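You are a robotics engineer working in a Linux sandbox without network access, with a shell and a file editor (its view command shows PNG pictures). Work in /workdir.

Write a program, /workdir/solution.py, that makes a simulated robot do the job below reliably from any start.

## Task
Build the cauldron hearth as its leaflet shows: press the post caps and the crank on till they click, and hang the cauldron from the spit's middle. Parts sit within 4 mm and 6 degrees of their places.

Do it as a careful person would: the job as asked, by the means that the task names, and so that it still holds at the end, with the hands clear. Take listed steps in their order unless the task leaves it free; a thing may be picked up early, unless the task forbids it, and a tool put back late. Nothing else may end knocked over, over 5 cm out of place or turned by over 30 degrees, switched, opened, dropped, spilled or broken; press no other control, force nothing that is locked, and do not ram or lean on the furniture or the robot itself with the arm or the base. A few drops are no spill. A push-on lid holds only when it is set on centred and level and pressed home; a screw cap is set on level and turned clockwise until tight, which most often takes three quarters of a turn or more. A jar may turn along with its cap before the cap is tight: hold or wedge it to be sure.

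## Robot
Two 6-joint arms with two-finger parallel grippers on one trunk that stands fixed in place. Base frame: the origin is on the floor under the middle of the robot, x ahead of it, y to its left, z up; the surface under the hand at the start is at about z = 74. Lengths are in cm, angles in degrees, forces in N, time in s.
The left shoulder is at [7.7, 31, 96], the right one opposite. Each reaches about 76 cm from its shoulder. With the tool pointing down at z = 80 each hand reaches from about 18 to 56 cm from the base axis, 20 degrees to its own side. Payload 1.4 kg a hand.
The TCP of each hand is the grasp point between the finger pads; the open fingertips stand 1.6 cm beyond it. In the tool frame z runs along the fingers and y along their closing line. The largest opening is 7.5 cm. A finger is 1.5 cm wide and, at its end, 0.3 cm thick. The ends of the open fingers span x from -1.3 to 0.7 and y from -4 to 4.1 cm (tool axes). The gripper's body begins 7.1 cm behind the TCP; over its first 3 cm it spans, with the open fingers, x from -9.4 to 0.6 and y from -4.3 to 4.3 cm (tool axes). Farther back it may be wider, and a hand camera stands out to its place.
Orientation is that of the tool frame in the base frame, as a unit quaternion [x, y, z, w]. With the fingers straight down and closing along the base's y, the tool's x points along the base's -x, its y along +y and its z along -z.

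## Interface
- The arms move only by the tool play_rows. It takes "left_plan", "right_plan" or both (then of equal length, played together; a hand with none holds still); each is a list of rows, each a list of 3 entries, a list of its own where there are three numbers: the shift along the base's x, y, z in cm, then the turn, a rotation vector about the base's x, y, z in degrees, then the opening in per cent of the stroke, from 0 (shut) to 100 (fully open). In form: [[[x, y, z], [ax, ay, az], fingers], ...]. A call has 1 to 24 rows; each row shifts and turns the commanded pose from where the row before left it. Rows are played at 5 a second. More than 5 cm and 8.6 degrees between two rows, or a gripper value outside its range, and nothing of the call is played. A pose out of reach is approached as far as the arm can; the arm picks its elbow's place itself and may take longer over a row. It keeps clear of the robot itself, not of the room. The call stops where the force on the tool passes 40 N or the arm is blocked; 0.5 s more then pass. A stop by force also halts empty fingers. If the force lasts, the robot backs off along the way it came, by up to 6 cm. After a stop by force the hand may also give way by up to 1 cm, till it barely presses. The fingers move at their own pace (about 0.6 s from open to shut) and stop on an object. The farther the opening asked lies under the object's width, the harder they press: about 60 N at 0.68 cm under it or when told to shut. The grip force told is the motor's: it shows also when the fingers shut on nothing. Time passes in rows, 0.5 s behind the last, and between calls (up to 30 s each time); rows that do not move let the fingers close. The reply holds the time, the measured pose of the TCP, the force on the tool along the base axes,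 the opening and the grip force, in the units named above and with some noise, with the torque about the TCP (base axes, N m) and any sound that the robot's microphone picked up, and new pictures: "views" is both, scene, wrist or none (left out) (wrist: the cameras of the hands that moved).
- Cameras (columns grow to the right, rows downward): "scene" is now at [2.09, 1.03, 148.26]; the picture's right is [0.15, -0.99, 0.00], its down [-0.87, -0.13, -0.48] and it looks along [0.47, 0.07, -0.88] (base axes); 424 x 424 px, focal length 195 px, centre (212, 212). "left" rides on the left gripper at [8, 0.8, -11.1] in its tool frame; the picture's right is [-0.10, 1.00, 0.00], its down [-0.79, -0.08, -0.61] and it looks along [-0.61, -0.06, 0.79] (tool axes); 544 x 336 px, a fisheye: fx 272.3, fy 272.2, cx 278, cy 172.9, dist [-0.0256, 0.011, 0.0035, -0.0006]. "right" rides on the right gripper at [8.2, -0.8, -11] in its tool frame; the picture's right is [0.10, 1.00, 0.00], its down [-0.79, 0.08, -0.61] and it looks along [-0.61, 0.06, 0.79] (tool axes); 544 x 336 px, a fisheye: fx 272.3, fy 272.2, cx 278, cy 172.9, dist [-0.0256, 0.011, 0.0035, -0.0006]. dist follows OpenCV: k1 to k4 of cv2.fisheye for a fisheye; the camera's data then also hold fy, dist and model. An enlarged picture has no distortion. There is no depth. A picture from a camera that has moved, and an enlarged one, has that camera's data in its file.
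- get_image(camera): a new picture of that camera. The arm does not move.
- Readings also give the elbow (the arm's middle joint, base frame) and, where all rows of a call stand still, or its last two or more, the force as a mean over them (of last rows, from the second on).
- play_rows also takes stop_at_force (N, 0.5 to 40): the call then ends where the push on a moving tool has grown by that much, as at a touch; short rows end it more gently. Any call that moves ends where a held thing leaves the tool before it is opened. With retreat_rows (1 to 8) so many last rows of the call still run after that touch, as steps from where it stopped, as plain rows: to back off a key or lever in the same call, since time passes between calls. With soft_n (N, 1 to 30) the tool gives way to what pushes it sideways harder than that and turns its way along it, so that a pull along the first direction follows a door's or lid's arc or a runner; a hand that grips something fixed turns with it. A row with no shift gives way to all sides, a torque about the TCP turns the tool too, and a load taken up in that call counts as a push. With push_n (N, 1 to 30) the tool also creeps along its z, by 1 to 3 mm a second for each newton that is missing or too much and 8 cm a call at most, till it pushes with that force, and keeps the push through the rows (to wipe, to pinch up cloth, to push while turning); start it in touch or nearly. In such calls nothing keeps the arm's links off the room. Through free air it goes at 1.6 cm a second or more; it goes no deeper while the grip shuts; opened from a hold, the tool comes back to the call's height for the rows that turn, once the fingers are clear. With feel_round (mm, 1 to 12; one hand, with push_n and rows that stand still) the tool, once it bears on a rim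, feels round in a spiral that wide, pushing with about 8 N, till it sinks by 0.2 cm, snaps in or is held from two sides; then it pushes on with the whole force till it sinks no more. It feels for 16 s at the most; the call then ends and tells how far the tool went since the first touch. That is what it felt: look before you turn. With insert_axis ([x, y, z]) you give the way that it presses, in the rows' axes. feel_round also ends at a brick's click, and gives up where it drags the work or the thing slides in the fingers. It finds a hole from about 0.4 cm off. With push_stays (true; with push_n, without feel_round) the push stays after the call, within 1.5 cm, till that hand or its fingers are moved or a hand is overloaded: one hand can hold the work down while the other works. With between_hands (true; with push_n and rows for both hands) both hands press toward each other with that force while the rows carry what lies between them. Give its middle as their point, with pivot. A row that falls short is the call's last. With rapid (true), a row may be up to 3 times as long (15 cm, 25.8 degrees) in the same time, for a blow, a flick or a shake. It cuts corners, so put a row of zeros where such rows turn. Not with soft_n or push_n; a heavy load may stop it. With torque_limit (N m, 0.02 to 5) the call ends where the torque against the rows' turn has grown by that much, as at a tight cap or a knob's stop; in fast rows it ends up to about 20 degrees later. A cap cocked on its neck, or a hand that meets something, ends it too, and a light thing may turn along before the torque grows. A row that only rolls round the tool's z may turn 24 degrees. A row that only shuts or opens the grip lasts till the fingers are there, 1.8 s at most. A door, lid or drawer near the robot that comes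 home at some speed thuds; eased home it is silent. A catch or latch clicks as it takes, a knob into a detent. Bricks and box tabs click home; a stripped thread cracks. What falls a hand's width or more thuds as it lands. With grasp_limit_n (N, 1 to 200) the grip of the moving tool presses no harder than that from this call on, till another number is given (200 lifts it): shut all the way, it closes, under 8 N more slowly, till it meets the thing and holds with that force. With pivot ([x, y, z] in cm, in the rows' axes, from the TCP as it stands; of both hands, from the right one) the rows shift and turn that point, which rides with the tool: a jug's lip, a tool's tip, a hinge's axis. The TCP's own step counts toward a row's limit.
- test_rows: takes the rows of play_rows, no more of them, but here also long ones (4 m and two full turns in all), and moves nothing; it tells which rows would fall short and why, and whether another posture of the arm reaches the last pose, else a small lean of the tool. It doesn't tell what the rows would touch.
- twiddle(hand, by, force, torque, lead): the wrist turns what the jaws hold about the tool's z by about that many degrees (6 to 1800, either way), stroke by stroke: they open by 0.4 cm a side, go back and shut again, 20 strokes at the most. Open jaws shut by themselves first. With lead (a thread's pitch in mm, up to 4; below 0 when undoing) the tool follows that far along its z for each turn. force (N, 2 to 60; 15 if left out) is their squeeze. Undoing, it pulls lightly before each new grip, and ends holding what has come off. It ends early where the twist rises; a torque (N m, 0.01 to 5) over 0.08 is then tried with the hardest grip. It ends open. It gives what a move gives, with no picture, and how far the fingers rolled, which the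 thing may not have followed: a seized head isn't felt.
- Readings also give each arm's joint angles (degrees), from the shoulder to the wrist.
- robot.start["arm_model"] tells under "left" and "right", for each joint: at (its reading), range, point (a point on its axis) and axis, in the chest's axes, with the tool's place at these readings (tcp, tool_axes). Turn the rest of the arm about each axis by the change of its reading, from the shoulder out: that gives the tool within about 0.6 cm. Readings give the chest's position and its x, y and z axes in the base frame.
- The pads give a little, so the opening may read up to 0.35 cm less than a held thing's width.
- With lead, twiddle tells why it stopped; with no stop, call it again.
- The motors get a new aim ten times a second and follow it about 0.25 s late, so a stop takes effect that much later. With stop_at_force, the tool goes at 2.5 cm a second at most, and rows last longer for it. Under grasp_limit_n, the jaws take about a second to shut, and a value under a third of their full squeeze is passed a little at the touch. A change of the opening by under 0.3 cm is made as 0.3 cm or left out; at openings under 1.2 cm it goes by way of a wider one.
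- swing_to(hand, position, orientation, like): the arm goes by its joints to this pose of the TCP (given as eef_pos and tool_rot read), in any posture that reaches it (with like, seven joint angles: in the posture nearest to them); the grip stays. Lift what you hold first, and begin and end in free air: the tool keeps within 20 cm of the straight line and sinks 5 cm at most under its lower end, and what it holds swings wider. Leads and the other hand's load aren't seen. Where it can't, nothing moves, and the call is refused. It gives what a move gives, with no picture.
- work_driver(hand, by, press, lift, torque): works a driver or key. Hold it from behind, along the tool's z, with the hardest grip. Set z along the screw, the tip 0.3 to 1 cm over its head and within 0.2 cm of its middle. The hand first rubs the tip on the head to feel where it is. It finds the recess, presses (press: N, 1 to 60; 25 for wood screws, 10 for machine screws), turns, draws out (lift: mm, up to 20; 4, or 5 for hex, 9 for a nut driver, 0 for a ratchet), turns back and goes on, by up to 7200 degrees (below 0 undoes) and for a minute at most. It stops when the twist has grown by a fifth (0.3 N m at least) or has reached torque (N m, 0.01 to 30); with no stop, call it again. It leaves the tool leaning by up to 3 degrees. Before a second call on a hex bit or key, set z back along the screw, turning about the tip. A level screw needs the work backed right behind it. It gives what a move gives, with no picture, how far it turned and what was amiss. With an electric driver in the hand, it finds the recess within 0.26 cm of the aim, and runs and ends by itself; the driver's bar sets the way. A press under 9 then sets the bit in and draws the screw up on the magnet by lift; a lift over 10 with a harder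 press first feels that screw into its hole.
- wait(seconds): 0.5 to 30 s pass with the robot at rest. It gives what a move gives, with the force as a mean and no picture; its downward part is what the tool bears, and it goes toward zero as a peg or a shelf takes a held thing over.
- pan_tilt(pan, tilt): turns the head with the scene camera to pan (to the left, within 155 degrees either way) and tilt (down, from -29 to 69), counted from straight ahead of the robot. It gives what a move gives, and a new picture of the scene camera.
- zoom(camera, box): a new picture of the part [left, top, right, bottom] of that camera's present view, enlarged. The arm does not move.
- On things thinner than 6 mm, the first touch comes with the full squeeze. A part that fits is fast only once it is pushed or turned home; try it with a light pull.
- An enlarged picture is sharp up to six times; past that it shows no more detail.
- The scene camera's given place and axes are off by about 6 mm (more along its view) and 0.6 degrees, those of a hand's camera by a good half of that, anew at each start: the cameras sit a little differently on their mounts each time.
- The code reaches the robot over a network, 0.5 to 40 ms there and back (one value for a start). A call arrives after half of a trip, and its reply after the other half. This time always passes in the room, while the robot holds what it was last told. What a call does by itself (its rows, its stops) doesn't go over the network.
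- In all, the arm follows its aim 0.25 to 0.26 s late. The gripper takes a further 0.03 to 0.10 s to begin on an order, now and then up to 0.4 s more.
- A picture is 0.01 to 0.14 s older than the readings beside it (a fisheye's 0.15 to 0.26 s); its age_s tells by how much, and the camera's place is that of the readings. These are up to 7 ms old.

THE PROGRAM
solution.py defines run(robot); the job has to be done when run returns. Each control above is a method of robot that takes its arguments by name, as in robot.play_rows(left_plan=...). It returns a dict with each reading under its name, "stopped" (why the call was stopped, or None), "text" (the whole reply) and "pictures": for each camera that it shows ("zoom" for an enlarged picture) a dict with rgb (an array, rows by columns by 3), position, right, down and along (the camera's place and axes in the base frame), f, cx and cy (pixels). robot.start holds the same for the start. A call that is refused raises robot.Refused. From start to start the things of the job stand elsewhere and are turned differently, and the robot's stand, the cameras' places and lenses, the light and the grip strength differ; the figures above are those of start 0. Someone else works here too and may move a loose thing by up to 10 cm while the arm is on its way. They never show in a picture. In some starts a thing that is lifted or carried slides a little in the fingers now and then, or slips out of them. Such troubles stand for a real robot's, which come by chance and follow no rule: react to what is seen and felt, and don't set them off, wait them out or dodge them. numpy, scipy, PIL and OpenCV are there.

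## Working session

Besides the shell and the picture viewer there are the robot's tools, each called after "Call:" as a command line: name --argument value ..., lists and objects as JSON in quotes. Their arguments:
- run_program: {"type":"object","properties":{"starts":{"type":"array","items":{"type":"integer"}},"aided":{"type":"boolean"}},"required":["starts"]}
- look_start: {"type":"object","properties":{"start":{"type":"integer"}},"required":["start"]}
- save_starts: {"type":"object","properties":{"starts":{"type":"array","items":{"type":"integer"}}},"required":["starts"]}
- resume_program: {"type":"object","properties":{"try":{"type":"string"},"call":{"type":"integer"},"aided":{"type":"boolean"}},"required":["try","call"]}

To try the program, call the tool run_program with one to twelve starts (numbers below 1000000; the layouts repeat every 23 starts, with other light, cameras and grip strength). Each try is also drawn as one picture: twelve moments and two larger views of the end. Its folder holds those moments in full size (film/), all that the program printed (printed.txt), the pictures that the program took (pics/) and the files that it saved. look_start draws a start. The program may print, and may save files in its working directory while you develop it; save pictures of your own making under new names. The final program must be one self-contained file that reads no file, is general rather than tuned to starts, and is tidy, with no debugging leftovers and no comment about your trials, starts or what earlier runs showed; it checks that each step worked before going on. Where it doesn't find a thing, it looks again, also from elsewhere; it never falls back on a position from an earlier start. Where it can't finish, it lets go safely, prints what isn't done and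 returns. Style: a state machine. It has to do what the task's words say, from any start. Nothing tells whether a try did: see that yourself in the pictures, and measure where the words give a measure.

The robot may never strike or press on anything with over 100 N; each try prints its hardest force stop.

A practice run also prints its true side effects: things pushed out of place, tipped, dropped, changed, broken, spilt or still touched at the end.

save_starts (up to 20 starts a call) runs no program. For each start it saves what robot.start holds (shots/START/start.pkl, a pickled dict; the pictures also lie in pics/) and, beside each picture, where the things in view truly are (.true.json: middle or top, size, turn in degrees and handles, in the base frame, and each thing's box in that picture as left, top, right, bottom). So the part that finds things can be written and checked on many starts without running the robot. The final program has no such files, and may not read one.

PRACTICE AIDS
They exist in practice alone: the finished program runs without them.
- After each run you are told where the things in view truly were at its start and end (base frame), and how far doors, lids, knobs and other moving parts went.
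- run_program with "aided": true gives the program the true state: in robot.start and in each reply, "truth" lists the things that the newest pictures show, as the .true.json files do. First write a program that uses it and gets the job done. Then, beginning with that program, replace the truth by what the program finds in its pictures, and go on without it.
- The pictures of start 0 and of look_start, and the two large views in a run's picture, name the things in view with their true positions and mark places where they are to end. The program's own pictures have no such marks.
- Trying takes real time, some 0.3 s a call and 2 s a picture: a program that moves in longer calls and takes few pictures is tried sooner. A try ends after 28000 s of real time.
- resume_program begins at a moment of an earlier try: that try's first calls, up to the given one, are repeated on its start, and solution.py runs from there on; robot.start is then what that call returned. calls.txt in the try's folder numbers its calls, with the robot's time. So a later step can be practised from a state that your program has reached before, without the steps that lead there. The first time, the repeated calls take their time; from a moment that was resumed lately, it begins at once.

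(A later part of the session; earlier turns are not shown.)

```bash
cd /workdir && cat src/80_job*
```

```text
# ---------------------------------------------------------------- the job

LEAN, MOST_SETBACKS, MOST_PRESSES = 14, 12, 7


class Job:
    """The state machine: each state is a method that returns the next one."""

    def __init__(self, robot):
        self.robot, self.world = robot, World(make_kinds())
        self.arms = [Arm(robot, self.world, name) for name in ("left", "right")]
        self.arms[0].other, self.arms[1].other = self.arms[::-1]
        self.finder = Finder(robot, self.world, self.arms)
        self.seats = make_seats(self.world)
        self.seat, self.arm = self.seats[0], self.arms[0]
        self.part = self.anchor = self.passing = self.clearing = None
        self.barred, self.unheard, self.tries = [], [], 0

    def run(self, state):
        while state:
            try:
                state = state()
            except (Setback, self.robot.Refused, np.linalg.LinAlgError) as setback:
                print("setback:", setback)
                self.seat.setbacks += 1
                state = self.recover if self.seat.setbacks < MOST_SETBACKS + 4 else self.give_up

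    # -- taking stock

    def survey(self):
        if not self.finder.survey():
            raise Setback("the slab isn't to be found")
        return self.calibrate

    def calibrate(self):
        for arm in self.arms:
            arm.other.park()
            if not arm.calibrate():
                raise Setback(f"the {arm.name} hand doesn't see the slab")
        self.finder.surveyed = True
        return self.inspect

    def inspect(self):
        loose = [part for part in self.world.parts if not part.sure]
        for part in sorted(loose, key=lambda p: (not p.found, p.middle[1])):
            self.finder.find(part)
        return self.choose

    def spares(self):
        """The loose parts of the sort whose turn it is."""
        return [part for part in self.world.parts if part.kind is self.seat.kind and not part.seat]

    def choose(self):
        empty = [seat for seat in self.seats if not seat.part]
        if not empty:
            return self.plumb
        self.seat = empty[0]
        self.part = min(self.spares(), key=lambda p: (not p.found, np.linalg.norm(p.middle - self.seat.T[:3, 3])))
        wary = self.seat.setbacks % 4 == 3
        if not self.part.sure and not self.finder.find(self.part, np.inf if wary else GOOD_FIT):
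            self.seat.setbacks += 2
            raise Setback(f"the {self.part.kind.name} isn't to be found")
        self.seat.clicked &= np.hypot(*self.seat.miss(self.part)[:2]) < 1.5
        placed = self.seat.clicked if self.seat.clicks else self.seat.holds(self.part)
        if placed:
            return self.check
        return self.look_ahead if isinstance(self.seat, PostSeat) and self.seat.adjustments < 4 else self.pick

    def look_ahead(self):
        """Before a post goes up, fetch what would then be out of reach behind it."""
        self.clearing = plan_rescue(self.arms, self.seats)
        self.seat.adjustments += bool(self.clearing)
        return self.clear_away if self.clearing else self.pick

    # -- taking a part

    def close_in(self, arm, part, grips, k, twin):
        """Go to a part, watching it, and shut the fingers on it; gives the hand's pose in the part's frame."""
        grip, width, planned = grips.poses[k, twin], grips.widths[k], part.T
        arm.open(width + TAKE_SLACK)
        arm.travel(part.T @ grip @ shift(0, 0, -grips.stand_offs[k]))
        if not arm.sees([part], guesses=part.kind.spun(part.T)) or part.backing < 0.63:
            arm.sight([part], guesses=[shift(cm * arm.hand.T[:3, 1]) @ T for cm in (0, 0.55, -0.55)
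                                       for T in part.kind.spun(part.T)])
        grip = inverse(part.T) @ part.kind.nearest(part.T, planned) @ grip
        outside = part.T @ grip @ shift(0, 0, -grips.stand_offs[k])
        try:
            arm.glide(outside, part.T @ grip @ shift(0, 0, -2))
            arm.sight([part])
            arm.settle(part.T @ grip @ shift(0, 0, -1.5), within=0.15)
            arm.settle(part.T @ grip, within=0.2, stop_at_force=10)
        finally:
            arm.grip = (width - grips.excess, (inverse(outside) @ arm.hand.T)[2, 3])
        if not arm.shut(width):
            part.sure = False
            raise Setback(f"the fingers missed the {part.kind.name}")
        return grip

    def take(self, arm, grips, k, twin):
        """Grip the part; the fingers have drawn it into line with them."""
        part = self.part
        grip = self.close_in(arm, part, grips, k, twin)
        miss = twist(inverse(arm.hand.T) @ part.T @ grip, pose()) * (1, 0, 1, 0, 1, 0)
        if not arm.other.held:
            part.origin = part.local
        part.parent, part.local = arm.hand, nudge(pose(), miss) @ inverse(grip)
        part.doubt = about(spread((0.15, 0.08, 0.15), 2), part.local[:3, 3])
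        arm.other.held, arm.held, self.arm, self.tries = None, part, arm, 0
        self.world.clicked = False

    def let_go(self, arm):
        """Open a hand that has closed in on something, and draw it back."""
        if arm.grip:
            width, stand_off = arm.grip
            arm.relax()
            if arm.held:
                arm.held.attach(self.world.slab)
                arm.held.doubt = spread(0.15, min(2.5, 8 / arm.held.shape.radius))
            arm.held = None
            arm.open(max(width + LEAVE_SLACK, arm.width + 0.4))
            arm.grip = None
            arm.glide(arm.hand.T @ shift(0, 0, -stand_off), step=0.7)

    def lift(self, arm):
        """Raise the part that was just taken, or draw it out of its seat; one that is caught is left where it is."""
        start = arm.hand.T
        with suppress(Setback):
            arm.lead(self.seat.way_out(self.part) or [shift(0, 0, 3) @ self.part.T], step=0.6, stop_at_force=20)
        if arm.is_empty():
            raise Setback(f"the {self.part.kind.name} has slipped from the fingers")
        if gap(arm.hand.T, start)[0] < 1:
            self.let_go(arm)
            self.part.sure = False
            raise Setback(f"the {self.part.kind.name} doesn't come free")

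    def pick(self):
        part, seat = self.part, self.seat
        plan = plan_pick(self.arms, part, seat, self.barred, False)
        if plan is None and all(np.isinf(pick_costs(arm, part).min()) for arm in self.arms):
            self.clearing = plan_clearing(self.arms, part)
            if self.clearing:
                seat.setbacks += 1
                return self.clear_away if seat.setbacks < MOST_SETBACKS else self.finish
        plan = plan or plan_pick(self.arms, part, seat, self.barred, True)
        if plan is None:
            return self.make_shift
        arm, k, twin = plan
        arm.other.park()
        self.barred.append(part.T @ part.kind.grips.poses[k, twin])
        entered = seat.has_entered(part)
        self.take(arm, part.kind.grips, k, twin)
        if (entered or seat.has_entered(part)) and not isinstance(seat, HookSeat):
            return self.steady if isinstance(seat, CrankSeat) else self.push
        self.lift(arm)
        return self.carry

    def clear_away(self):
        """Take up a part that is in the way, or would be hard to get at later."""
        self.part, arm, k, twin = self.clearing
        if not self.part.sure:
            self.finder.find(self.part)
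            return self.choose
        self.take_up(arm, self.part.kind.grips, k, twin)
        return self.set_down

    def make_shift(self):
        """No grip suits the part as it lies: take it askew, to lay it in a better place."""
        part, plan = self.part, plan_makeshift(self.arms, self.part)
        if plan is None:
            part.sure = False
            raise Setback(f"no grip suits the {part.kind.name}")
        arm, k, twin = plan
        self.seat.setbacks += 1
        self.take_up(arm, part.kind.makeshifts, k, twin)
        pads = carry(arm.hand.T, (0, 0, 0.7))
        arm.sees([part], guesses=[pose(turn(EZ, a), pads) @ shift(-pads) @ part.T for a in (0, 11, -11, 22, -22)])
        return self.set_down

    def take_up(self, arm, grips, k, twin):
        """Grip and lift a part that is only to be laid down again."""
        arm.other.park()
        self.take(arm, grips, k, twin)
        self.tries = 2
        self.lift(arm)

    def present_grip(self):
        return Grips(self.part.kind, inverse(self.part.local)[None], np.array(self.arm.grip[:1]), np.zeros(1))

    def carry(self):
        arm, seat = self.arm, self.seat
        arm.sight([self.part], guesses=self.part.kind.spun(self.part.T))
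        if not arm.holds_well():
            self.tries += 2
            raise Setback(f"the {self.part.kind.name} is slipping from the fingers")
        grips = self.present_grip()
        (cost,), (turned,), (twin,) = seat.costs(grips, Space(arm, alone=True, lenient=True))
        if cost > PASSING_COST + 8:
            takes = self.part.kind.grips
            costs = seat.costs(takes, Space(arm.other, [self.part], alone=True))[0] + takes.drawbacks
            self.passing = Handover(arm, grips, np.zeros(1), arm.other, takes, costs)
            if self.passing.cost + PASSING_COST < cost:
                return self.hand_over
            if np.isinf(cost):
                seat.setbacks += 1
                return self.set_down
        seat.turn = turned
        arm.other.park()
        arm.travel(seat.course()[-1] @ grips.poses[0, twin])
        return {HookSeat: self.hang, CrankSeat: self.steady}.get(type(seat), self.insert)

    def hand_over(self):
        giver, passing = self.arm, self.passing
        giver.other.park()
        giver.travel(passing.offer)
        giver.sight([self.part])
        self.part.doubt = spread(0.3, 1.5)
        self.take(giver.other, passing.takes, *passing.take)
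        self.let_go(giver)
        giver.park()
        return self.carry

    def steady(self):
        """The free hand takes the spit by its knob, pointing along it as nearly as it can."""
        arm, (spit,), way = self.arm.other, self.seat.bases, self.seat.way
        grips = spit.kind.grips_at([((0, 0, 9.75), EY, 1.6, 0)])
        cost = grips.costs(Space(arm, [spit]), [spit.T], TAKE_SLACK) + grips.drawbacks[:, None]
        cost += 6 * (spit.T @ grips.poses)[..., :3, 2] @ way
        if np.isinf(cost.min()):
            raise Setback("the spit's knob is out of reach")
        self.close_in(arm, spit, grips, *np.unravel_index(cost.argmin(), cost.shape))
        self.anchor = arm.hand.T
        return self.push if self.seat.has_entered(self.part) else self.insert

    # -- putting it on

    def aim(self, short, low=None, back=0.0):
        """The hand's pose that has the part so far short of its seat, perhaps leaning toward low and set back."""
        T = self.part.kind.nearest(self.seat.short(short), self.part.T)
        if low is not None:
            tip = carry(T, self.seat.tip)
            T = pose(turn(np.cross(low, self.seat.way), LEAN), tip - back * low) @ shift(-tip) @ T
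        return T @ inverse(self.part.local)

    @property
    def tip(self):
        """The point of the part that meets the seat first, in the tool frame."""
        return carry(inverse(self.arm.hand.T) @ self.part.kind.nearest(self.part.T, self.seat.T), self.seat.tip)

    def left_to_go(self):
        return float(self.seat.miss(self.part)[0])

    def engaged(self):
        short, beside, _ = self.seat.miss(self.part)
        return short < self.seat.entry - 1.15 * self.seat.give and beside < 0.42

    def sight_seat(self):
        point, bases = self.seat.watch()[0], self.seat.bases
        near = [p for p in self.world.parts if p.seat and p not in bases and np.linalg.norm(p.middle - point) < 4]
        before = self.part.local
        self.arm.sight([self.part] + bases + near, point)
        if self.part.kind.apart(before, self.part.local) > 1.5:
            raise Setback(f"the {self.part.kind.name} has slid in the fingers")

    def lows(self):
        """The sides toward which the part can lean at the opening, the best first."""
        lows = self.seat.lows @ self.seat.T[:3, :3].T
        if not len(lows):
            return []
        hands = np.array([self.aim(self.seat.depth - 0.2, low) for low in lows])
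        cost = Space(self.arm, alone=True).cost(hands, self.arm.width, 0.3)
        cost -= 2 * np.abs(unit(lows) @ self.arm.hand.T[:3, 1])
        return [lows[i] for i in np.argsort(cost) if np.isfinite(cost[i])]

    def insert(self):
        """Find the opening; later attempts allow for the camera's having misjudged its distance."""
        arm, seat = self.arm, self.seat
        self.sight_seat()
        lows = self.lows()[:3] or [None]
        for attempt, depth_error in enumerate((0, 0, 0.15, -0.15, 0.3, -0.3, 0.45, -0.45)):
            low = lows[attempt % len(lows)]
            arm.glide(self.aim(seat.depth + 1.3, low, 1))
            sight_line = unit(seat.watch()[0] - carry(arm.hand.T, arm.calibration.mount[:3, 3]))
            aside = shift(depth_error * np.cross(seat.way, np.cross(sight_line, seat.way)))
            for short in (0.7, 0.4):
                self.sight_seat()
                arm.settle(aside @ self.aim(seat.depth + short, low, 1), self.tip, 0.06 if low is None else 0.1, seat.way)
            if low is None:
                self.slip_in(aside, 40 * attempt)
            else:
                self.lean_in(aside, low)
            if self.engaged():
                return self.push
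            arm.relax()
            arm.glide(shift(-seat.way) @ arm.hand.T)
            self.sight_seat()
        raise Setback(f"the {self.part.kind.name} doesn't go in")

    def slip_in(self, aside, phase):
        """Go straight in; if the part is held up, rub it to and fro."""
        arm, way = self.arm, self.seat.way
        inside = aside @ self.aim(max(self.seat.depth - 0.7, 0) - self.seat.give)
        arm.bear(self.tip, (inside, 0.5 * way, 5 + int(5 * self.seat.give)))
        sides = circle(2.0, 0, 5, phase=phase)[[0, 2, 4, 1, 3]] @ turn_onto(EZ, way).T
        for side in [0 * way, *sides]:
            if not self.engaged():
                arm.bear(self.tip, (inside, way + side, 2), (inside, way, 2))

    def lean_in(self, aside, low):
        """Dip the low edge into the opening, slide it up to the wall and stand the part upright."""
        arm, depth, way = self.arm, self.seat.depth, self.seat.way
        side, across = unit(low), unit(np.cross(way, low))
        dipped, leaning, upright, inside = aside @ [self.aim(depth, low, 1), self.aim(depth, low),
                                                    self.aim(depth - 0.3), self.aim(depth - 0.7)]
        arm.bear(self.tip, (dipped, 0, 2), (dipped, 2.5 * way, 2))
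        arm.bear(self.tip, *[(leaning, 2.5 * way + push * side + rub * across, 2)
                             for push, rub in ((1.5, 0), (2.5, 1), (3, -1), (3, 1), (3, -1), (3, 0))])
        arm.bear(self.tip, (upright, 3.5 * way + 1.5 * side, 8), (inside, 2.5 * way, 3))

    def push(self):
        """Take the part down to its seat."""
        arm, seat = self.arm, self.seat
        while self.left_to_go() > 0.6 - seat.give:
            before = self.left_to_go()
            arm.bear(self.tip, (self.aim(before - 0.5), 0.5 * seat.push * seat.way, 3))
            if before - self.left_to_go() < 0.15:
                break
        if not seat.give:
            arm.bear(self.tip, (self.aim(max(self.left_to_go() - 0.6, 0)), 0, 3))
            self.sight_seat()
            if seat.miss(self.part)[1] > 0.42:
                raise Setback(f"the {self.part.kind.name} has gone past its opening")
        if isinstance(seat, LogSeat):
            if self.left_to_go() > 0.45 and len(seat.below) == 1 and seat.adjustments < 3:
                return self.roll_aside
            arm.settle(self.aim(max(self.left_to_go(), 0.1)), self.tip, 0.08, seat.way)
            return self.release
        home = self.aim(max(self.left_to_go() - 0.6, -seat.give))
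        arm.bear(self.tip, (home, 0, 2), (home, seat.push * seat.way, 2))
        if (isinstance(seat, CrankSeat) or seat.give) and self.left_to_go() > 0.38 - seat.give / 2:
            raise Setback(f"the {self.part.kind.name} pushes the spit away")
        if seat.give:
            arm.bear(self.tip, (self.aim(min(self.left_to_go() + 0.5, max(self.left_to_go(), 0))), 0, 3))
        return self.press if seat.clicks else self.release

    def roll_aside(self):
        """The first log lies in the second one's way: roll it over to the pins, as if under a palm."""
        arm, seat = self.arm, self.seat
        seat.adjustments += 1
        over = shift(1.8 * (carry(seat.base.T, (*WOODPILE, seat.local[2, 3])) - seat.T[:3, 3]))
        arm.bear(self.tip, (over @ self.aim(1.3), seat.way, 8))
        arm.glide(over @ self.aim(seat.depth + 1), step=0.5)
        self.sight_seat()
        return self.insert

    def square_up(self):
        """Shut a hand gently on the ends of the logs, which lines them up in their place."""
        logs, T = [self.part, *self.seat.bases], self.seat.pile[0].T @ shift(0, -0.3, 0)
        T[:2, 3] = carry(self.world.slab.T, (*WOODPILE, 0))[:2]
        grips = self.part.kind.grips_at([((0, 0, 0), EZ, STROKE - TAKE_SLACK, 0)])
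        cost, (arm, k, twin) = cheapest({arm: grips.costs(Space(arm, logs, alone=True), [T], TAKE_SLACK)
                                         - 2 * (T @ grips.poses)[..., 2, 2] ** 2 for arm in self.arms})
        if np.isinf(cost):
            raise Setback("the logs can't be squared up")
        self.arm, T = arm, T @ grips.poses[k, twin]
        arm.other.park()
        arm.open(STROKE)
        arm.travel(T @ shift(0, 0, -5))
        arm.sight(logs)
        arm.grip = (STROKE - TAKE_SLACK, 5)
        arm.settle(T @ shift(0, 0, -2.5), within=0.15)
        arm.sight(logs)
        arm.settle(T, within=0.08, stop_at_force=10)
        arm.open(0, grasp_limit_n=10)
        arm.play([], 5)
        for log in logs:
            log.T = shift((T[:3, 3] - log.middle) @ T[:3, 1] * T[:3, 1]) @ log.T
        return self.release

    def press(self):
        """Push harder and harder till the part clicks, then ease off.

        Where the table bears the push, the arm gives in short shoves what it can't keep up."""
        arm, seat = self.arm, self.seat
        strength = (0.85 ** self.tries + 0.015 * seat.presses) * arm.chain.strength(arm.q, seat.T[:3, 3], seat.way)
        lasting, brief = (min(share * strength, HARDEST_PUSH) for share in ((1, 1) if arm.other.grip else (0.9, 1.6)))
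        force = 2
        while force < lasting and not self.world.clicked:
            force = min(force + 2, lasting)
            self.bear_on(force, force + 1)
        for shove in np.arange(force + 2, brief, 2):
            if not self.world.clicked:
                T = self.aim(self.left_to_go())
                arm.bear(self.tip, (T, shove * seat.way, 2), (T, shove * seat.way, 1), (T, force * seat.way, 1))
        seat.presses += 1
        seat.clicked |= self.world.clicked
        for force in np.arange(force - 2, -3, -3):
            self.bear_on(max(force, 0), max(force - 1, 0))
        if not seat.clicked:
            self.sight_seat()
            if not seat.has_entered(self.part, 0.25):
                raise Setback(f"the {self.part.kind.name} hasn't gone on")
        return self.release

    def bear_on(self, force, against):
        """Push the part along its way; a hand on the spit's knob pushes against it."""
        arm, other, way = self.arm, self.arm.other, self.seat.way
        arm.bear(self.tip, (self.aim(self.left_to_go()), force * way, 2))
        if other.grip:
            yielded = way * (twist(other.hand.T, self.anchor)[:3] @ way)
            other.bear((0, 0, 0.6), (shift(yielded) @ self.anchor, -against * way - EZ, 2))

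    def swing(self):
        """Turn the crank, which is on, till it hangs down."""
        arm, part, grips = self.arm, self.part, self.part.kind.grips
        space = Space(arm, [part])
        for share in (1, 0.5, 0.25):
            arc = self.seat.arc(part, share)
            cost = np.maximum(grips.costs(space, arc, TAKE_SLACK), grips.costs(space, arc[-1:], LEAVE_SLACK))[:, 0]
            if np.isfinite(cost.min()):
                self.take(arm, grips, (cost + np.abs(grips.drawbacks - 1)).argmin(), 0)
                self.sight_seat()
                arm.lead(self.seat.arc(part, share)[1:], step=0.6)
                return self.release
        raise Setback("the crank can't be turned")

    def hang(self):
        """Let the cauldron down beside the spit, and bring its hook round it."""
        for k in range(len(self.seat.COURSE) - 2, -1, -1):
            self.arm.lead([self.seat.course()[k]], step=0.6, stop_at_force=12)
            self.sight_seat()
        self.arm.settle(self.seat.course()[0] @ inverse(self.part.local), self.tip, 0.1, self.seat.way)
        return self.release

    def release(self):
        self.let_go(self.arm)
        if self.arm.other.grip:
            self.let_go(self.arm.other)
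            self.arm.other.park()
        return self.check

    def check(self):
        seat, part = self.seat, self.part
        near = np.linalg.norm(self.arm.hand.T[:3, 3] - part.middle) < 15
        if not self.finder.confirm(seat, part, 0.7 if seat.clicked else 0.3, self.arm if near else None):
            raise Setback(f"the {part.kind.name} doesn't sit right")
        if seat.clicks and not seat.clicked:
            if seat.presses < MOST_PRESSES:
                raise Setback(f"the {part.kind.name} hasn't clicked")
            self.unheard.append(seat)
        seat.turn, seat.clicked = 0, seat.clicks
        if seat.awry(part) > 1 and seat.adjustments < 6:
            seat.adjustments += 1
            return self.swing if isinstance(seat, CrankSeat) else self.square_up
        seat.rest(part)
        seat.part, part.seat, self.barred = part, seat, []
        return self.choose

    # -- setbacks and the end

    def recover(self):
        """After a setback, get the hands free of the work and see what is left to go on with."""
        arm, part, seat = self.arm, self.part, self.seat
        self.tries += 1
        while arm.effort.any() or arm.other.effort.any():
            max(self.arms, key=lambda a: np.linalg.norm(a.effort)).relax(4)
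        if arm.held:
            arm.play([], 3)
            if arm.is_empty():
                part.attach(self.world.slab)
                part.found = part.sure = False
                arm.held = None
        if arm.held and (seat.clicked or seat.clicks and self.world.clicked):
            seat.clicked = True
            return self.release
        self.let_go(arm.other)
        if not arm.held:
            self.let_go(arm)
            if not self.finder.surveyed:
                return self.survey if seat.setbacks < 5 else self.finish
            self.gauge_posts()
            return self.choose if seat.setbacks < MOST_SETBACKS else self.finish
        arm.relax()
        if seat.way_out(part):
            arm.lead(seat.way_out(part), step=0.45, stop_at_force=15)
        return self.carry if self.tries < 2 and seat.setbacks < MOST_SETBACKS else self.set_down

    def set_down(self):
        """Lay the held part on a free spot, to take it anew or to leave it there."""
        arm, part = self.arm, self.part
        arm.sees([part])
        waiting = [p for p in self.spares() if p.found and p is not part]
        T = plan_set_down(arm, next(seat for seat in self.seats if seat.kind is part.kind and not seat.part), waiting)
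        if T is None:
            raise Setback(f"there is no room to set the {part.kind.name} down")
        lying = T @ part.local
        arm.other.park()
        arm.travel(shift(0, 0, 3) @ T)
        if arm.sees([part]) and part.kind.apart(lying, T @ part.local) < 1.5:
            T = lying @ inverse(part.local)
        T = shift(0, 0, -arm.aloft(T[None])[0]) @ T
        arm.glide(shift(0, 0, 0.5) @ T)
        arm.bear(carry(part.local, part.shape.centre), (T, -1.5 * EZ, 4))
        self.let_go(arm)
        part.found, part.sure = True, False
        return self.choose if self.seat.setbacks < MOST_SETBACKS else self.finish

    def gauge_posts(self):
        """See how the posts stand, and with them all that they bear."""
        for seat in self.seats:
            if seat.part and isinstance(seat, PostSeat):
                with suppress(Setback):
                    self.finder.gauge(seat)
            if seat.part:
                seat.rest(seat.part)

    def plumb(self):
        self.gauge_posts()
        for self.seat in self.seats:
            if isinstance(self.seat.base, PostSeat) and self.seat.base.slant and self.seat.adjustments < 3:
                return self.straighten
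        return self.review

    def straighten(self):
        """Draw a post upright by its cap."""
        seat, cap, grips = self.seat, self.seat.part, self.seat.kind.grips
        self.part, seat.clicked = cap, True
        seat.adjustments += 1
        drawbacks = (grips.drawbacks + 20 * (np.abs(grips.poses[:, 0, 0, 1]) < 0.9))[:, None]
        cost, (arm, k, twin) = cheapest({arm: grips.costs(Space(arm, [cap], alone=True), [cap.T], TAKE_SLACK) + drawbacks
                                         for arm in self.arms})
        if np.isfinite(cost):
            arm.other.park()
            self.take(arm, grips, k, twin)
            post, seat.base.slant = seat.base.part, 0.0
            post.T = post.kind.nearest(seat.base.T, post.T)
            arm.settle(self.aim(0), within=0.1, stop_at_force=10)
            self.let_go(arm)
        return self.plumb

    def review(self):
        """Look once more at every part that bears no other; one that has left its place has to be put on again."""
        bases = [base for seat in self.seats for base in seat.bases]
        for self.seat in self.seats:
            seat, part = self.seat, self.seat.part
            if part not in bases:
                seat.part = part.seat = None
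                if not self.finder.confirm(seat, part, 0.7 if seat.clicked else 0.4):
                    raise Setback(f"the {part.kind.name} has left its place")
                if seat.awry(part) > 1.5:
                    raise Setback(f"the {part.kind.name} has come awry")
                seat.rest(part)
                seat.part, part.seat = part, seat
        return self.finish

    def give_up(self):
        """Lower what a hand still holds till it touches something, and let go."""
        for arm in self.arms:
            with suppress(Setback):
                if arm.held:
                    T = arm.hand.T
                    arm.glide(shift(0, 0, -arm.aloft(T[None])[0]) @ T, step=0.4, stop_at_force=10)
            with suppress(Setback):
                self.let_go(arm)
        return self.finish

    def finish(self):
        for arm in self.arms:
            with suppress(Setback):
                arm.park()
        undone = [seat.kind.name for seat in self.seats if not seat.part]
        undone += [f"{seat.kind.name} (on, but no click heard)" for seat in self.unheard if seat.part]
        print("not done: " + ", ".join(undone) if undone else "the hearth is built")


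def run(robot):
    job = Job(robot)
    job.run(job.survey)
```

```bash
cd /workdir && cat src/65_seats* src/55_grips* src/68_plan*
```

```text
# ---------------------------------------------------------------- where the parts belong

FIRM_PUSH, HARDEST_PUSH = 17, 28


class Seat:
    """A part's place in the model.

    The part comes in along way (in its own axes). Its tip meets the opening when it has depth left to go;
    it is carried there from stand_off short of its place and pushed in with push newtons. turns are the
    angles about its own z at which it may be put on, each with its drawback. lows are the sides that may
    lead when it has to enter leaning. The seat yields by give before it resists. play is how far the part can
    shift (cm) and turn (degrees) in its place."""

    def __init__(self, kind, base, local, depth, stand_off, way=-EZ, tip=(0, 0, 0), push=3.0, clicks=False,
                 turns=((0, 0.0),), lows=(), give=0.0, play=((0.1, 0.1, 0.03), (0.5, 0.5, 1))):
        self.kind, self.base, self.local, self.part = kind, base, local, None
        self.turns, self.turn, self.lows = turns, 0, np.reshape(lows, (-1, 3))
        self.depth, self.stand_off, self.push, self.clicks = depth, stand_off, push, clicks
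        self.entry = depth - min(0.45, 0.55 * depth)
        self.local_way, self.tip = np.array(way, float), np.array(tip, float)
        self.give, self.play, self.clicked = give, play, False
        self.setbacks = self.presses = self.adjustments = 0
        self.earlier = []

    @property
    def bases(self):
        """The parts that it rests on."""
        return [self.base.part] if isinstance(self.base, Seat) else []

    @property
    def T(self):
        if not isinstance(self.base, Seat):
            return self.base.T @ self.local
        nominal = self.base.T
        return (self.base.kind.nearest(self.base.part.T, nominal) if self.base.part else nominal) @ self.turned()

    def yet_to_come(self):
        """The parts that aren't on yet but will be by this seat's turn."""
        return [Frame(seat.T, shape=seat.kind.shape) for seat in self.earlier if not seat.part]

    def turned(self):
        return self.local @ pose(turn(EZ, self.turn))

    @property
    def way(self):
        return self.T[:3, :3] @ self.local_way

    def short(self, distance):
        return shift(-distance * self.way) @ self.T

    def course(self):
        """The part's poses from its place outward."""
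        return [self.short(d) for d in (0, self.depth, self.stand_off)]

    def watch(self):
        T = self.course()[-2]
        return carry(T, self.tip), self.way, T

    def miss(self, part):
        """How far (cm) a part's tip lies short of its place and beside it, and by how many degrees it is turned."""
        T = self.kind.nearest(part.T, self.T)
        off = carry(self.T, self.tip) - carry(T, self.tip)
        return off @ self.way, np.linalg.norm(np.cross(off, self.way)), gap(T, self.T)[1]

    def has_entered(self, part, slack=0.0):
        short, beside, _ = self.miss(part)
        return short < self.entry + slack and beside < 0.35 and abs(part.T[:3, 2] @ self.T[:3, 2]) > 0.98

    def holds(self, part, slack=0.3):
        short, beside, turned = self.miss(part)
        return np.hypot(max(short, 0), beside) < slack and turned < 17 * slack

    def awry(self, part):
        """How far a part that is on still needs adjusting, as a share of what will pass."""
        return 0.0

    def way_out(self, part):
        """The poses by which a part gets clear, if it is in the seat or at its opening."""
        short, beside, _ = self.miss(part)
        if short < self.depth + 1 and beside < 1:
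            return [shift(-(1.5 + max(self.depth - short, 0)) * self.way) @ part.T]
        return []

    def guesses(self, part):
        """The poses that a part may have come to once it was let go here."""
        return [part.T, self.kind.nearest(self.T, part.T)]

    def rest(self, part):
        """Keep the estimate of a seated part within the play that it has there."""
        T, (cm, degrees) = self.kind.nearest(self.T, part.T), self.play
        axes, limit = self.T[:3, :3], np.array([cm, np.radians(degrees)])
        part.T = nudge(T, (np.clip(twist(part.T, T).reshape(2, 3) @ axes, -limit, limit) @ axes.T).ravel())
        part.doubt = spread(np.minimum(cm, 0.3), np.minimum(degrees, 5), part.parent.T[:3, :3].T @ axes)

    def strain(self, arm, hands):
        """What speaks against each of some hand poses for pressing a part till it clicks."""
        if not self.clicks:
            return 0.0
        strength = arm.chain.strength(arm.calibration.posture(hands), self.T[:3, 3], self.way)
        return 30 * np.maximum(np.nan_to_num(FIRM_PUSH / strength) - 0.7, 0) ** 2

    def costs(self, grips, space):
        """For each grip the least that speaks against it here, and the turn and the twin that go with that."""
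        costs, finger_first = [], np.abs(grips.poses[..., :3, 1] @ self.local_way) > 0.9
        for self.turn, drawback in self.turns:
            drawback += self.strain(space.arm, self.T @ grips.poses) + np.where(finger_first, np.inf, 0)
            costs.append(grips.costs(space, self.course(), LEAVE_SLACK, self.watch()) + drawback)
        best = np.hstack(costs).argmin(1)
        return np.hstack(costs).min(1), np.array(self.turns)[best // costs[0].shape[1], 0], best % costs[0].shape[1]


class LogSeat(Seat):
    """A log may roll between the pins till the second lies beside it; the third goes on both."""

    def __init__(self, kind, slab, pile):
        z, depth = (1.91, 0.5) if len(pile) == 2 else (0.7, 1.9)
        super().__init__(kind, slab, pose(ALONG_Y, (*WOODPILE, z)), depth, 5.5 - z, way=EY, push=1.0)
        self.pile, self.below, self.entry = pile, pile[:], max(self.entry, 0.9)

    @property
    def bases(self):
        return [seat.part for seat in self.below]

    @property
    def T(self):
        first = self.pile[0].part
        x = -0.71 if first and first.local[0, 3] < WOODPILE[0] else 0.71
        return self.base.T @ shift((x, -x, 0)[len(self.below)], 0, 0) @ self.local

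    def guesses(self, part):
        return super().guesses(part) if self.below else [self.base.T @ shift(x, 0, 0) @ self.local for x in (0.7, 0, -0.7)]

    def holds(self, part, slack=0.3):
        x, y, z = np.abs(part.local[:3, 3] - carry(inverse(self.base.T), self.T[:3, 3]))
        roll, skew = (0.1, 0) if self.below else (1.4, 15)
        return x < slack + roll and y < 0.85 and z < slack and self.miss(part)[2] < 17 * slack + skew

    def awry(self, part):
        return max(abs(log.local[1, 3] - WOODPILE[1]) for log in [part, *self.bases]) / 0.2

    def rest(self, part):
        alone = not self.below and not self.pile[1].part
        self.play = (1.5 if alone else 0.1, 0.05, 1.0), (1, 20 if alone else 2, 1)
        super().rest(part)


class PostSeat(Seat):
    """A post that is jolted may jam in its socket at a slant, in degrees toward the leaflet."""

    def __init__(self, kind, slab, socket):
        super().__init__(kind, slab, shift(*socket, -HOLE_DEPTH), HOLE_DEPTH, 5.0, lows=rectangle(0.54, 0.72, 0),
                         play=((0.03, 0.03, 0.02), (0.3, 0.2, 1)))
        self.slant = 0.0

    @property
    def T(self):
        return super().T @ pose(turn(EY, self.slant))


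class SpitSeat(Seat):
    """The spit lies in the forks as the posts happen to lean."""

    def __init__(self, kind, slab, posts):
        super().__init__(kind, slab, pose(ALONG_Y, (RECESS[0], 0, SPIT_HEIGHT)), 1.4, 4.0, way=EY,
                         play=((0.05, 0.03, 0.3), (0.2, 0.4, 1)))
        self.posts = posts

    @property
    def bases(self):
        return [seat.part for seat in self.posts]

    @property
    def T(self):
        nominal = self.base.T @ self.local
        if not all(self.bases):
            return nominal
        left, right = (carry(post.T, (0, 0, SPIT_HEIGHT + HOLE_DEPTH)) for post in self.bases)
        return pose(turn_onto(nominal[:3, 2], left - right) @ nominal[:3, :3], (left + right) / 2)


class CrankSeat(Seat):
    """The right hand puts the crank on, turned as it suits, while the left holds the spit by its knob."""

    def __init__(self, *args, **more):
        super().__init__(*args, **more)
        self.entry = 0.62

    def costs(self, grips, space):
        cost, turns, twins = super().costs(grips, space)
        return cost + (np.inf if space.arm.side > 0 else 0), turns, twins

    def guesses(self, part):
        return [part.T @ pose(R) for R in spins(15)]

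    def holds(self, part, slack=0.3):
        """Whether it is on, whichever way it points."""
        short, beside, _ = self.miss(part)
        return np.hypot(max(short, 0), beside) < slack and angle(part.T[:3, 2], self.way) < 17 * slack

    def awry(self, part):
        return gap(part.T, self.T)[1] / 3.5

    def arc(self, part, share):
        """The crank's poses while it is turned for a share of the way till it hangs down."""
        R = self.T[:3, :3].T @ part.T[:3, :3]
        degrees = np.degrees(np.arctan2(R[1, 0], R[0, 0]))
        return [self.T @ pose(turn(EZ, degrees * (1 - k))) for k in np.linspace(0, share, 7)]


class HookSeat(Seat):
    """The cauldron, held by its hook, is let down beside the spit and drawn up to it."""

    # From the seat outward: the x and z of the spit's axis in the cauldron's frame.
    COURSE = ((0.0, 8.25), (0.3, 7.95), (0.9, 7.6), (2.2, 7.6), (4.4, 7.6), (4.4, 4.5), (4.4, -2.0))

    @property
    def T(self):
        """Halfway between the spit's middle and the hearth's, as the spit has play along its axis."""
        T = super().T
        return T @ shift(0, carry(inverse(T), self.base.T[:3, 3])[1] / 2, 0)

    def course(self):
        return [self.T @ shift(-x, 0, HOOK_HEIGHT - z) for x, z in self.COURSE]

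    def way_out(self, part):
        course = self.course()
        distances = [self.kind.apart(T, part.T) for T in course]
        return course[max(np.argmin(distances), 1):] if min(distances) < 2.5 else []

    def watch(self):
        return carry(self.T, self.tip), self.way, self.course()[2]


def make_seats(world):
    """The seats in the order of the leaflet's steps."""
    kinds, slab = world.kinds, world.slab

    def on_slab(name, place, z, depth, stand_off, **more):
        return Seat(kinds[name], slab, shift(*place, z), depth, stand_off, **more)

    def on_spit(sort, name, z, depth, **more):
        return sort(kinds[name], spit, pose(turn(EZ, 90), (0, 0, z)), depth, depth + 2.5, way=EZ, **more)

    logs = []
    for _ in range(3):
        logs.append(LogSeat(kinds["log"], slab, logs))
    rim = circle(0.3, 0, 8)
    posts = [PostSeat(kinds["post"], slab, socket) for socket in SOCKETS]
    spit = SpitSeat(kinds["spit"], slab, posts)
    gear = dict(tip=(0, 0, 0.39), push=1.5, give=0.9, play=((0.04, 0.04, 0.3), (2, 2, 1)))
    hook = inverse(pose(ALONG_Y)) @ pose(turn(EZ, 180), (0, 0, -HOOK_HEIGHT))
    seats = [on_slab("flame", RECESS, -RECESS_DEPTH, RECESS_DEPTH, 4.5),
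             on_slab("ring", RECESS, 0, 2.0 - RECESS_DEPTH, 5.5),
             *logs,
             on_slab("toadstool", TOADSTOOL_HOLE, -HOLE_DEPTH, HOLE_DEPTH, 4.5, lows=rim),
             on_slab("pumpkin", PUMPKIN_HOLE, -HOLE_DEPTH, HOLE_DEPTH, 4.5, lows=rim),
             *posts, spit,
             *[Seat(kinds["cap"], post, shift(0, 0, POST_LENGTH - CAP_DEPTH), CAP_DEPTH, 3.5, clicks=True)
               for post in posts],
             on_spit(Seat, "big gear", -9.23, 2.76, **gear),
             on_spit(Seat, "little gear", -10.03, 1.96, **gear),
             on_spit(CrankSeat, "crank", -10.45, 1.15, push=2.5, clicks=True, play=((0.03, 0.03, 0.1), (0.5, 0.5, 5)),
                     turns=[(a, abs(a) / 45) for a in (0, 45, -45, 90, -90, 135, -135)]),
             HookSeat(kinds["cauldron"], spit, hook, 1.0, 4.0, tip=(0, 0, HOOK_HEIGHT))]
    for i, seat in enumerate(seats):
        seat.earlier = seats[:i]
    return seats
# ---------------------------------------------------------------- choosing grips

# How much wider than a part the fingers stand to take it and to let it go.
TAKE_SLACK, LEAVE_SLACK = 1.4, 0.7
RESCUE_COST, PASSING_COST, SET_DOWN_COST = 7.0, 10.0, 22.0


class Grips:
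    """Ways to hold a part: for each the tool's pose in the part's frame, once for every twin of the part.

    excess is by how much their widths shrink if the part turns into line with the fingers."""

    def __init__(self, kind, poses, widths, drawbacks, excess=0.0):
        self.kind, self.widths, self.drawbacks, self.excess = kind, widths, drawbacks, excess
        self.poses = pose(kind.twins) @ poses[:, None]
        self.tree = cKDTree(kind.shape.dots)
        self.stand_offs = np.full(len(poses), 3.0)
        near = np.arange(len(poses))
        while len(near):
            T = poses[near] @ pose(p=np.outer(self.stand_offs[near], -EZ))
            near = near[np.minimum(self.room(T, widths[near] + TAKE_SLACK), self.room(T, widths[near] / 2)) < 1.2]
            self.stand_offs[near] += 1.5

    def room(self, T, opening):
        return clearance(self.tree, hand_centres(T, opening), BALLS[:, 3], 1.3)

    def workable(self):
        """Those in which the hand meets the part with its pads only, and can be drawn off it."""
        keep = np.flatnonzero(self.stand_offs < 11)
        for back in (0, 0.7, 1.5, 3, 5):
            keep = keep[self.room(self.poses[keep, 0] @ shift(0, 0, -back), self.widths[keep] + 0.5) > 0.15]
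        return Grips(self.kind, self.poses[keep, 0], self.widths[keep], self.drawbacks[keep], self.excess)

    @cached_property
    def lay_costs(self):
        """What speaks against each grip for laying the part down: the hand has to come from above and clear the ground."""
        ups, poses = self.kind.ups.T, self.poses[:, 0]
        lowest = (hand_centres(poses, self.widths + LEAVE_SLACK) @ ups - BALLS[:, 3:4]).min(1)
        height = lowest - (self.kind.shape.points @ ups).min(0)
        steep = -poses[:, :3, 2] @ ups
        return np.where((height > 0.06) & (steep > 0.7), 5 * (1 - steep), np.inf).min(1)

    def costs(self, space, course, slack, watch=None):
        """What speaks against each grip on a part that rests at the first pose of a course and is carried along it.

        watch is a point that the camera should see well, the way that the part goes there, and the part's pose."""
        count = self.poses.shape[1]
        poses = self.poses.reshape(-1, 4, 4)
        widths, stand_offs = np.repeat(self.widths, count), np.repeat(self.stand_offs, count)
        stages = [(course[0], 0, slack, 0.05), (course[0], 1, slack, 0.7), (course[0], 0.5, slack, 0.2),
                  (course[0], 0.2, slack, 0.1)] + [(T, 0, 0, 0.05) for T in course]
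        cost, live = np.zeros(len(poses)), np.arange(len(poses))
        for T, back, extra, need in stages:
            hands = T @ poses[live] @ pose(p=np.outer(back * stand_offs[live], -EZ))
            cost[live] = np.maximum(cost[live], space.cost(hands, widths[live] + extra, need))
            live = live[np.isfinite(cost[live])]
        if watch is not None and len(live):
            point, way, T = watch
            cameras = T @ poses[live] @ space.arm.calibration.mount
            x, y, z = carry(inverse(cameras), point).T
            slant = np.degrees(np.arccos(unit(point - cameras[:, :3, 3]) @ way))
            cost[live] += np.minimum(((slant - 52) / 20) ** 2, 4) + np.linalg.norm([x, y, z], axis=0) / 8
            cost[live] += 6 * ((np.abs(y) > 0.52 * z) | (np.abs(x) > z))
            cost[live] += 3 * space.screened(cameras[:, :3, 3], point, 3.0)
        return cost.reshape(-1, count)

    def hand(self, k, twin=0):
        """Points on the hand that has this grip, in the part's frame."""
        return ball_dots(hand_centres(self.poses[k, twin][None], self.widths[k] + LEAVE_SLACK)[0], BALLS[:, 3])


def sample(costs, n):
    """Up to n of the choices with a finite cost: all of the cheapest, ever fewer of the dearer ones."""
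    order = np.argsort(costs)[:np.isfinite(costs).sum()]
    return order[np.unique(np.geomspace(1, len(order), n).astype(int)) - 1] if len(order) else order


class Handover:
    """The best way to pass a part from one hand to the other in the air; its cost is infinite if there is none.

    Each side comes as an arm, its grips, and what each of them costs before or after the passing."""

    def __init__(self, giver, gives, give_costs, taker, takes, take_costs):
        self.cost, self.giver, self.taker, self.takes = np.inf, giver, taker, takes
        self.give = self.offer = self.take = None
        rng, pairs = giver.world.rng, []
        best_gives, best_takes = sample(give_costs, 60), sample(take_costs, 60)
        if not len(best_gives) or not len(best_takes):
            return
        twins = np.arange(0, takes.poses.shape[1], 1 + takes.kind.round)
        b, twin = (m.ravel() for m in np.meshgrid(best_takes, twins))
        for a in best_gives:
            tree, room = cKDTree(gives.hand(a)), np.full(len(b), 1.2)
            away = gives.poses[a, 0, :3, 2]
            for back, gone, slack in ((0, 0, TAKE_SLACK), (0, 0, 0), (1.5, 0, TAKE_SLACK), (4, 0, TAKE_SLACK),
                                      (0, 1.5, 0), (0, 4, 0)):
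                live = room > 0.3
                T = shift(gone * away) @ takes.poses[b[live], twin[live]] @ shift(0, 0, -back)
                centres = hand_centres(T, takes.widths[b[live]] + slack)
                room[live] = np.minimum(room[live], clearance(tree, centres, BALLS[:, 3], 1.2))
            cost = give_costs[a] + take_costs[b] + 10 * np.exp(-np.abs(room) / 0.4)
            pairs += [(cost[i], a, b[i], twin[i]) for i in np.flatnonzero(room > 0.3)]
        spaces = [Space(arm, alone=True) for arm in (giver, taker)]
        offers = pose(np.array([aim(giver.side * rng.uniform(-130, 30), rng.uniform(-10, 100), rng.uniform(-70, 70))
                                for _ in range(2500)]), rng.uniform((28, -12, 88), (44, 12, 106), (2500, 3)))
        offer_costs = spaces[0].cost(offers, STROKE, 3.0) + spaces[0].cost(offers @ shift(0, 0, -6), STROKE, 2.0)
        offers, offer_costs = offers[np.isfinite(offer_costs)], offer_costs[np.isfinite(offer_costs)]
        for cost, a, k, twin in sorted(pairs)[:400]:
            if cost + 1 > self.cost:
                break
            parts = offers @ inverse(gives.poses[a, 0])
            grasps = parts @ takes.poses[k, twin]
            ease = offer_costs + 4 * np.exp(-leeway(taker.chain.inverse(grasps)) / 7)
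            ease += 2 * (1 - parts[:, 2, 2]) * takes.kind.stands
            for i in np.argsort(ease)[:4]:
                if ease[i] < 8 and cost + ease[i] < self.cost:
                    ease[i] += self.crowding(spaces[1], offers[i], grasps[i], parts[i], takes.stand_offs[k])
                    if cost + ease[i] < self.cost:
                        self.cost, self.give, self.offer, self.take = cost + ease[i], a, offers[i], (k, twin)

    def crowding(self, space, offer, grasp, part, stand_off):
        """What speaks against the taker's pose, given the table and the giver's arm."""
        shape = self.takes.kind.shape
        hands = np.array([grasp, grasp @ shift(0, 0, -stand_off - 1)])
        cost = space.cost(hands, STROKE, 2.5, carry(inverse(grasp) @ part, shape.dots[::20])).max()
        if np.isinf(cost):
            return cost
        (ours, sizes), (theirs, _) = (arm_balls(arm.chain, arm.calibration.posture(T[None]))
                                      for arm, T in ((self.taker, grasp), (self.giver, offer)))
        for links, other_links, T in ((ours, theirs, offer), (theirs, ours, grasp)):
            tree = cKDTree(ball_dots(np.r_[other_links[0], hand_centres(T[None], STROKE)[0]], np.r_[sizes, BALLS[:, 3]]))
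            cost += np.inf if clearance(tree, links, sizes, 3.0)[0] < 2.5 else 0
        return cost


# ---------------------------------------------------------------- plans

def pick_costs(arm, part, lenient=False, but=(), also=(), grips=None):
    """What speaks against each grip and twin for lifting a part from where it lies."""
    grips, lift = grips or part.kind.grips, [shift(0, 0, h) @ part.T for h in (0, 1.5, 3)]
    space = Space(arm, [part, *but], alone=True, lenient=lenient, also=also)
    return 2 * grips.costs(space, lift, TAKE_SLACK) + grips.drawbacks[:, None]


def plan_pick(arms, part, seat, barred, lenient):
    """The arm, the grip and its twin with which a part is best taken to its seat; None if there are none.

    On its way the part may be passed to the other hand, or set down and taken anew.
    barred are the hand poses that have been tried in vain."""
    grips, picks, places, plans = part.kind.grips, {}, {}, []
    for arm in arms:
        picks[arm] = pick_costs(arm, part, lenient)
        if seat.has_entered(part):
            picks[arm] += 3 * max(seat.presses, 1) * seat.strain(arm, part.T @ grips.poses)
        for T in barred:
            picks[arm] += 6 * (np.abs(part.T @ grips.poses - T).max((2, 3)) < 0.6)
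        places[arm] = seat.costs(grips, Space(arm, [part], alone=True, lenient=lenient))[0]
    anew = min(cost.min() for cost in places.values()) + SET_DOWN_COST * (1 + len(barred)) + grips.lay_costs
    for arm in arms:
        total = picks[arm].min(1) + np.minimum(places[arm], anew)
        plans.append((total.min(), arm, total.argmin()))
    for arm in arms:
        if picks[arm].min() + places[arm.other].min() + PASSING_COST < min(plan[0] for plan in plans):
            passing = Handover(arm, grips, picks[arm].min(1), arm.other, grips, places[arm.other] + grips.drawbacks)
            plans.append((passing.cost + PASSING_COST, arm, passing.give))
    cost, arm, k = min(plans, key=lambda plan: plan[0])
    return (arm, k, picks[arm][k].argmin()) if np.isfinite(cost) else None


def cheapest(costs):
    """Of the costs that each arm has for each grip and twin: the least, and that arm, grip and twin."""
    arm = min(costs, key=lambda arm: costs[arm].min())
    return costs[arm].min(), (arm, *np.unravel_index(costs[arm].argmin(), costs[arm].shape))


def plan_removal(arms, part, lenient=False):
    """The cost of taking a part up to lay it elsewhere, and the arm, grip and twin for that."""
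    return cheapest({arm: pick_costs(arm, part, lenient) + part.kind.grips.lay_costs[:, None] for arm in arms})


def plan_makeshift(arms, part):
    """The arm, the grip askew and its twin with which to take a part up to lay it elsewhere; None if there are none."""
    grips = part.kind.makeshifts
    lay_costs = np.minimum(grips.lay_costs, 8)[:, None]
    cost, plan = cheapest({arm: pick_costs(arm, part, True, grips=grips) + lay_costs for arm in arms})
    return plan if np.isfinite(cost) else None


def plan_clearing(arms, part):
    """A loose part that keeps the hands from another one, and the arm, grip and twin to take it away with; or None."""
    tree, plans = cKDTree(carry(part.T, part.shape.dots)), [(np.inf, None)]
    for other in arms[0].world.parts:
        distance = tree.query(carry(other.T, other.shape.dots))[0].min()
        if other.found and other is not part and not other.seat and distance < 25:
            afterward = min(pick_costs(arm, part, but=[other]).min() for arm in arms)
            cost, plan = plan_removal(arms, other)
            plans.append((cost + min(afterward, SET_DOWN_COST + distance if distance < 8 else np.inf), (other, *plan)))
    return min(plans, key=lambda plan: plan[0])[1]


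def plan_rescue(arms, seats):
    """A loose part that the hearth would shut in before its turn, and the arm, grip and twin to move it with; or None."""
    for part in arms[0].world.parts:
        if part.found and not part.seat:
            built = next(seat for seat in seats if seat.kind is part.kind and not seat.part).yet_to_come()
            later = min(pick_costs(arm, part, True, also=built).min() for arm in arms)
            if later > RESCUE_COST:
                cost, plan = plan_removal(arms, part, True)
                if cost + RESCUE_COST < later:
                    return part, *plan
    return None


def plan_set_down(arm, seat, waiting):
    """The pose in which a hand best lays its part on the board, to be taken to a seat later; None if there is none.

    It leaves room for taking the waiting parts. One that is held badly is moved and turned as little as may be."""
    part, world, rng = arm.held, arm.world, arm.world.rng
    kind, held, now, space = part.kind, part.local, part.T[:3, :3], Space(arm, alone=True)
    levelled = turn_onto(now @ kind.ups[(kind.ups @ now[2]).argmax()], EZ) @ now
    R = [turn(EZ, rng.uniform(0, 360)) @ turn_onto(up, EZ) for up in rng.choice(kind.ups, 10000)]
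    R = np.array(R + [turn(EZ, rng.normal(0, 30)) @ U for U in (levelled, levelled, now) * 1000])
    spots = carry(world.slab.T, rng.uniform((-15, -30, 0), (9, 30, 0), (len(R), 3)))
    poses = pose(R, world.drop(kind, R, spots - R @ kind.shape.centre)[0])
    dots = carry(poses, kind.shape.dots[::len(kind.shape.dots) // 40])
    x, y, _ = np.moveaxis(carry(inverse(world.slab.T), dots), -1, 0)
    inside = np.min([np.minimum(v - low, high - v) for v, (low, high) in zip((x, y), BOARD_EDGES)], (0, 2))
    room = clearance(space.tree, dots, np.zeros(dots.shape[1]), 6.0)
    free = (inside > 1) & (room > 1.2) & (world.level(dots).max(1) < SLAB_TOP + BOARD_Z + 0.1)
    poses, hands = poses[free], poses[free] @ inverse(held)
    fall = np.maximum(-arm.aloft(hands), 0)
    hands[:, 2, 3] += fall
    cost = space.cost(hands, arm.width + LEAVE_SLACK, -0.1) - 0.5 * room[free] + 20 * fall * (1 + fall)
    cost += 2 * (carry(poses, kind.shape.centre)[:, 2] - SLAB_TOP)
    cost += 40 * ((poses[:, 2, :3] @ kind.ups.T).max(1) < 0.999) + 10 * kind.stands * (poses[:, 2, 2] < 0.9)
    cost += (0.2 if arm.holds_well() else 3) * np.array([np.dot(gap(T, arm.hand.T), (0.1, 0.02)) for T in hands])
    cost += space.cost(hands @ shift(0, 0, -arm.grip[1]), arm.width + LEAVE_SLACK, 0.7)
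    for other in waiting:
        cost -= 0.2 * np.minimum(np.linalg.norm(poses[:, :3, 3] - other.middle, axis=1), 25)
    choice = sample(cost, 24)
    places = {a: seat.costs(kind.grips, Space(a, [part], alone=True, lenient=True))[0] for a in (arm, arm.other)}
    arm.held = None
    for i in choice:
        part.T = poses[i]
        later = [(pick_costs(a, part, also=seat.yet_to_come()).min(1) + place).min() for a, place in places.items()]
        cost[i] += min(PASSING_COST + 20, *later)
        for other in waiting:
            cost[i] += min(SET_DOWN_COST, *(pick_costs(a, other).min() for a in places))
    arm.held, part.local = part, held
    return hands[choice[cost[choice].argmin()]] if len(choice) else None
```

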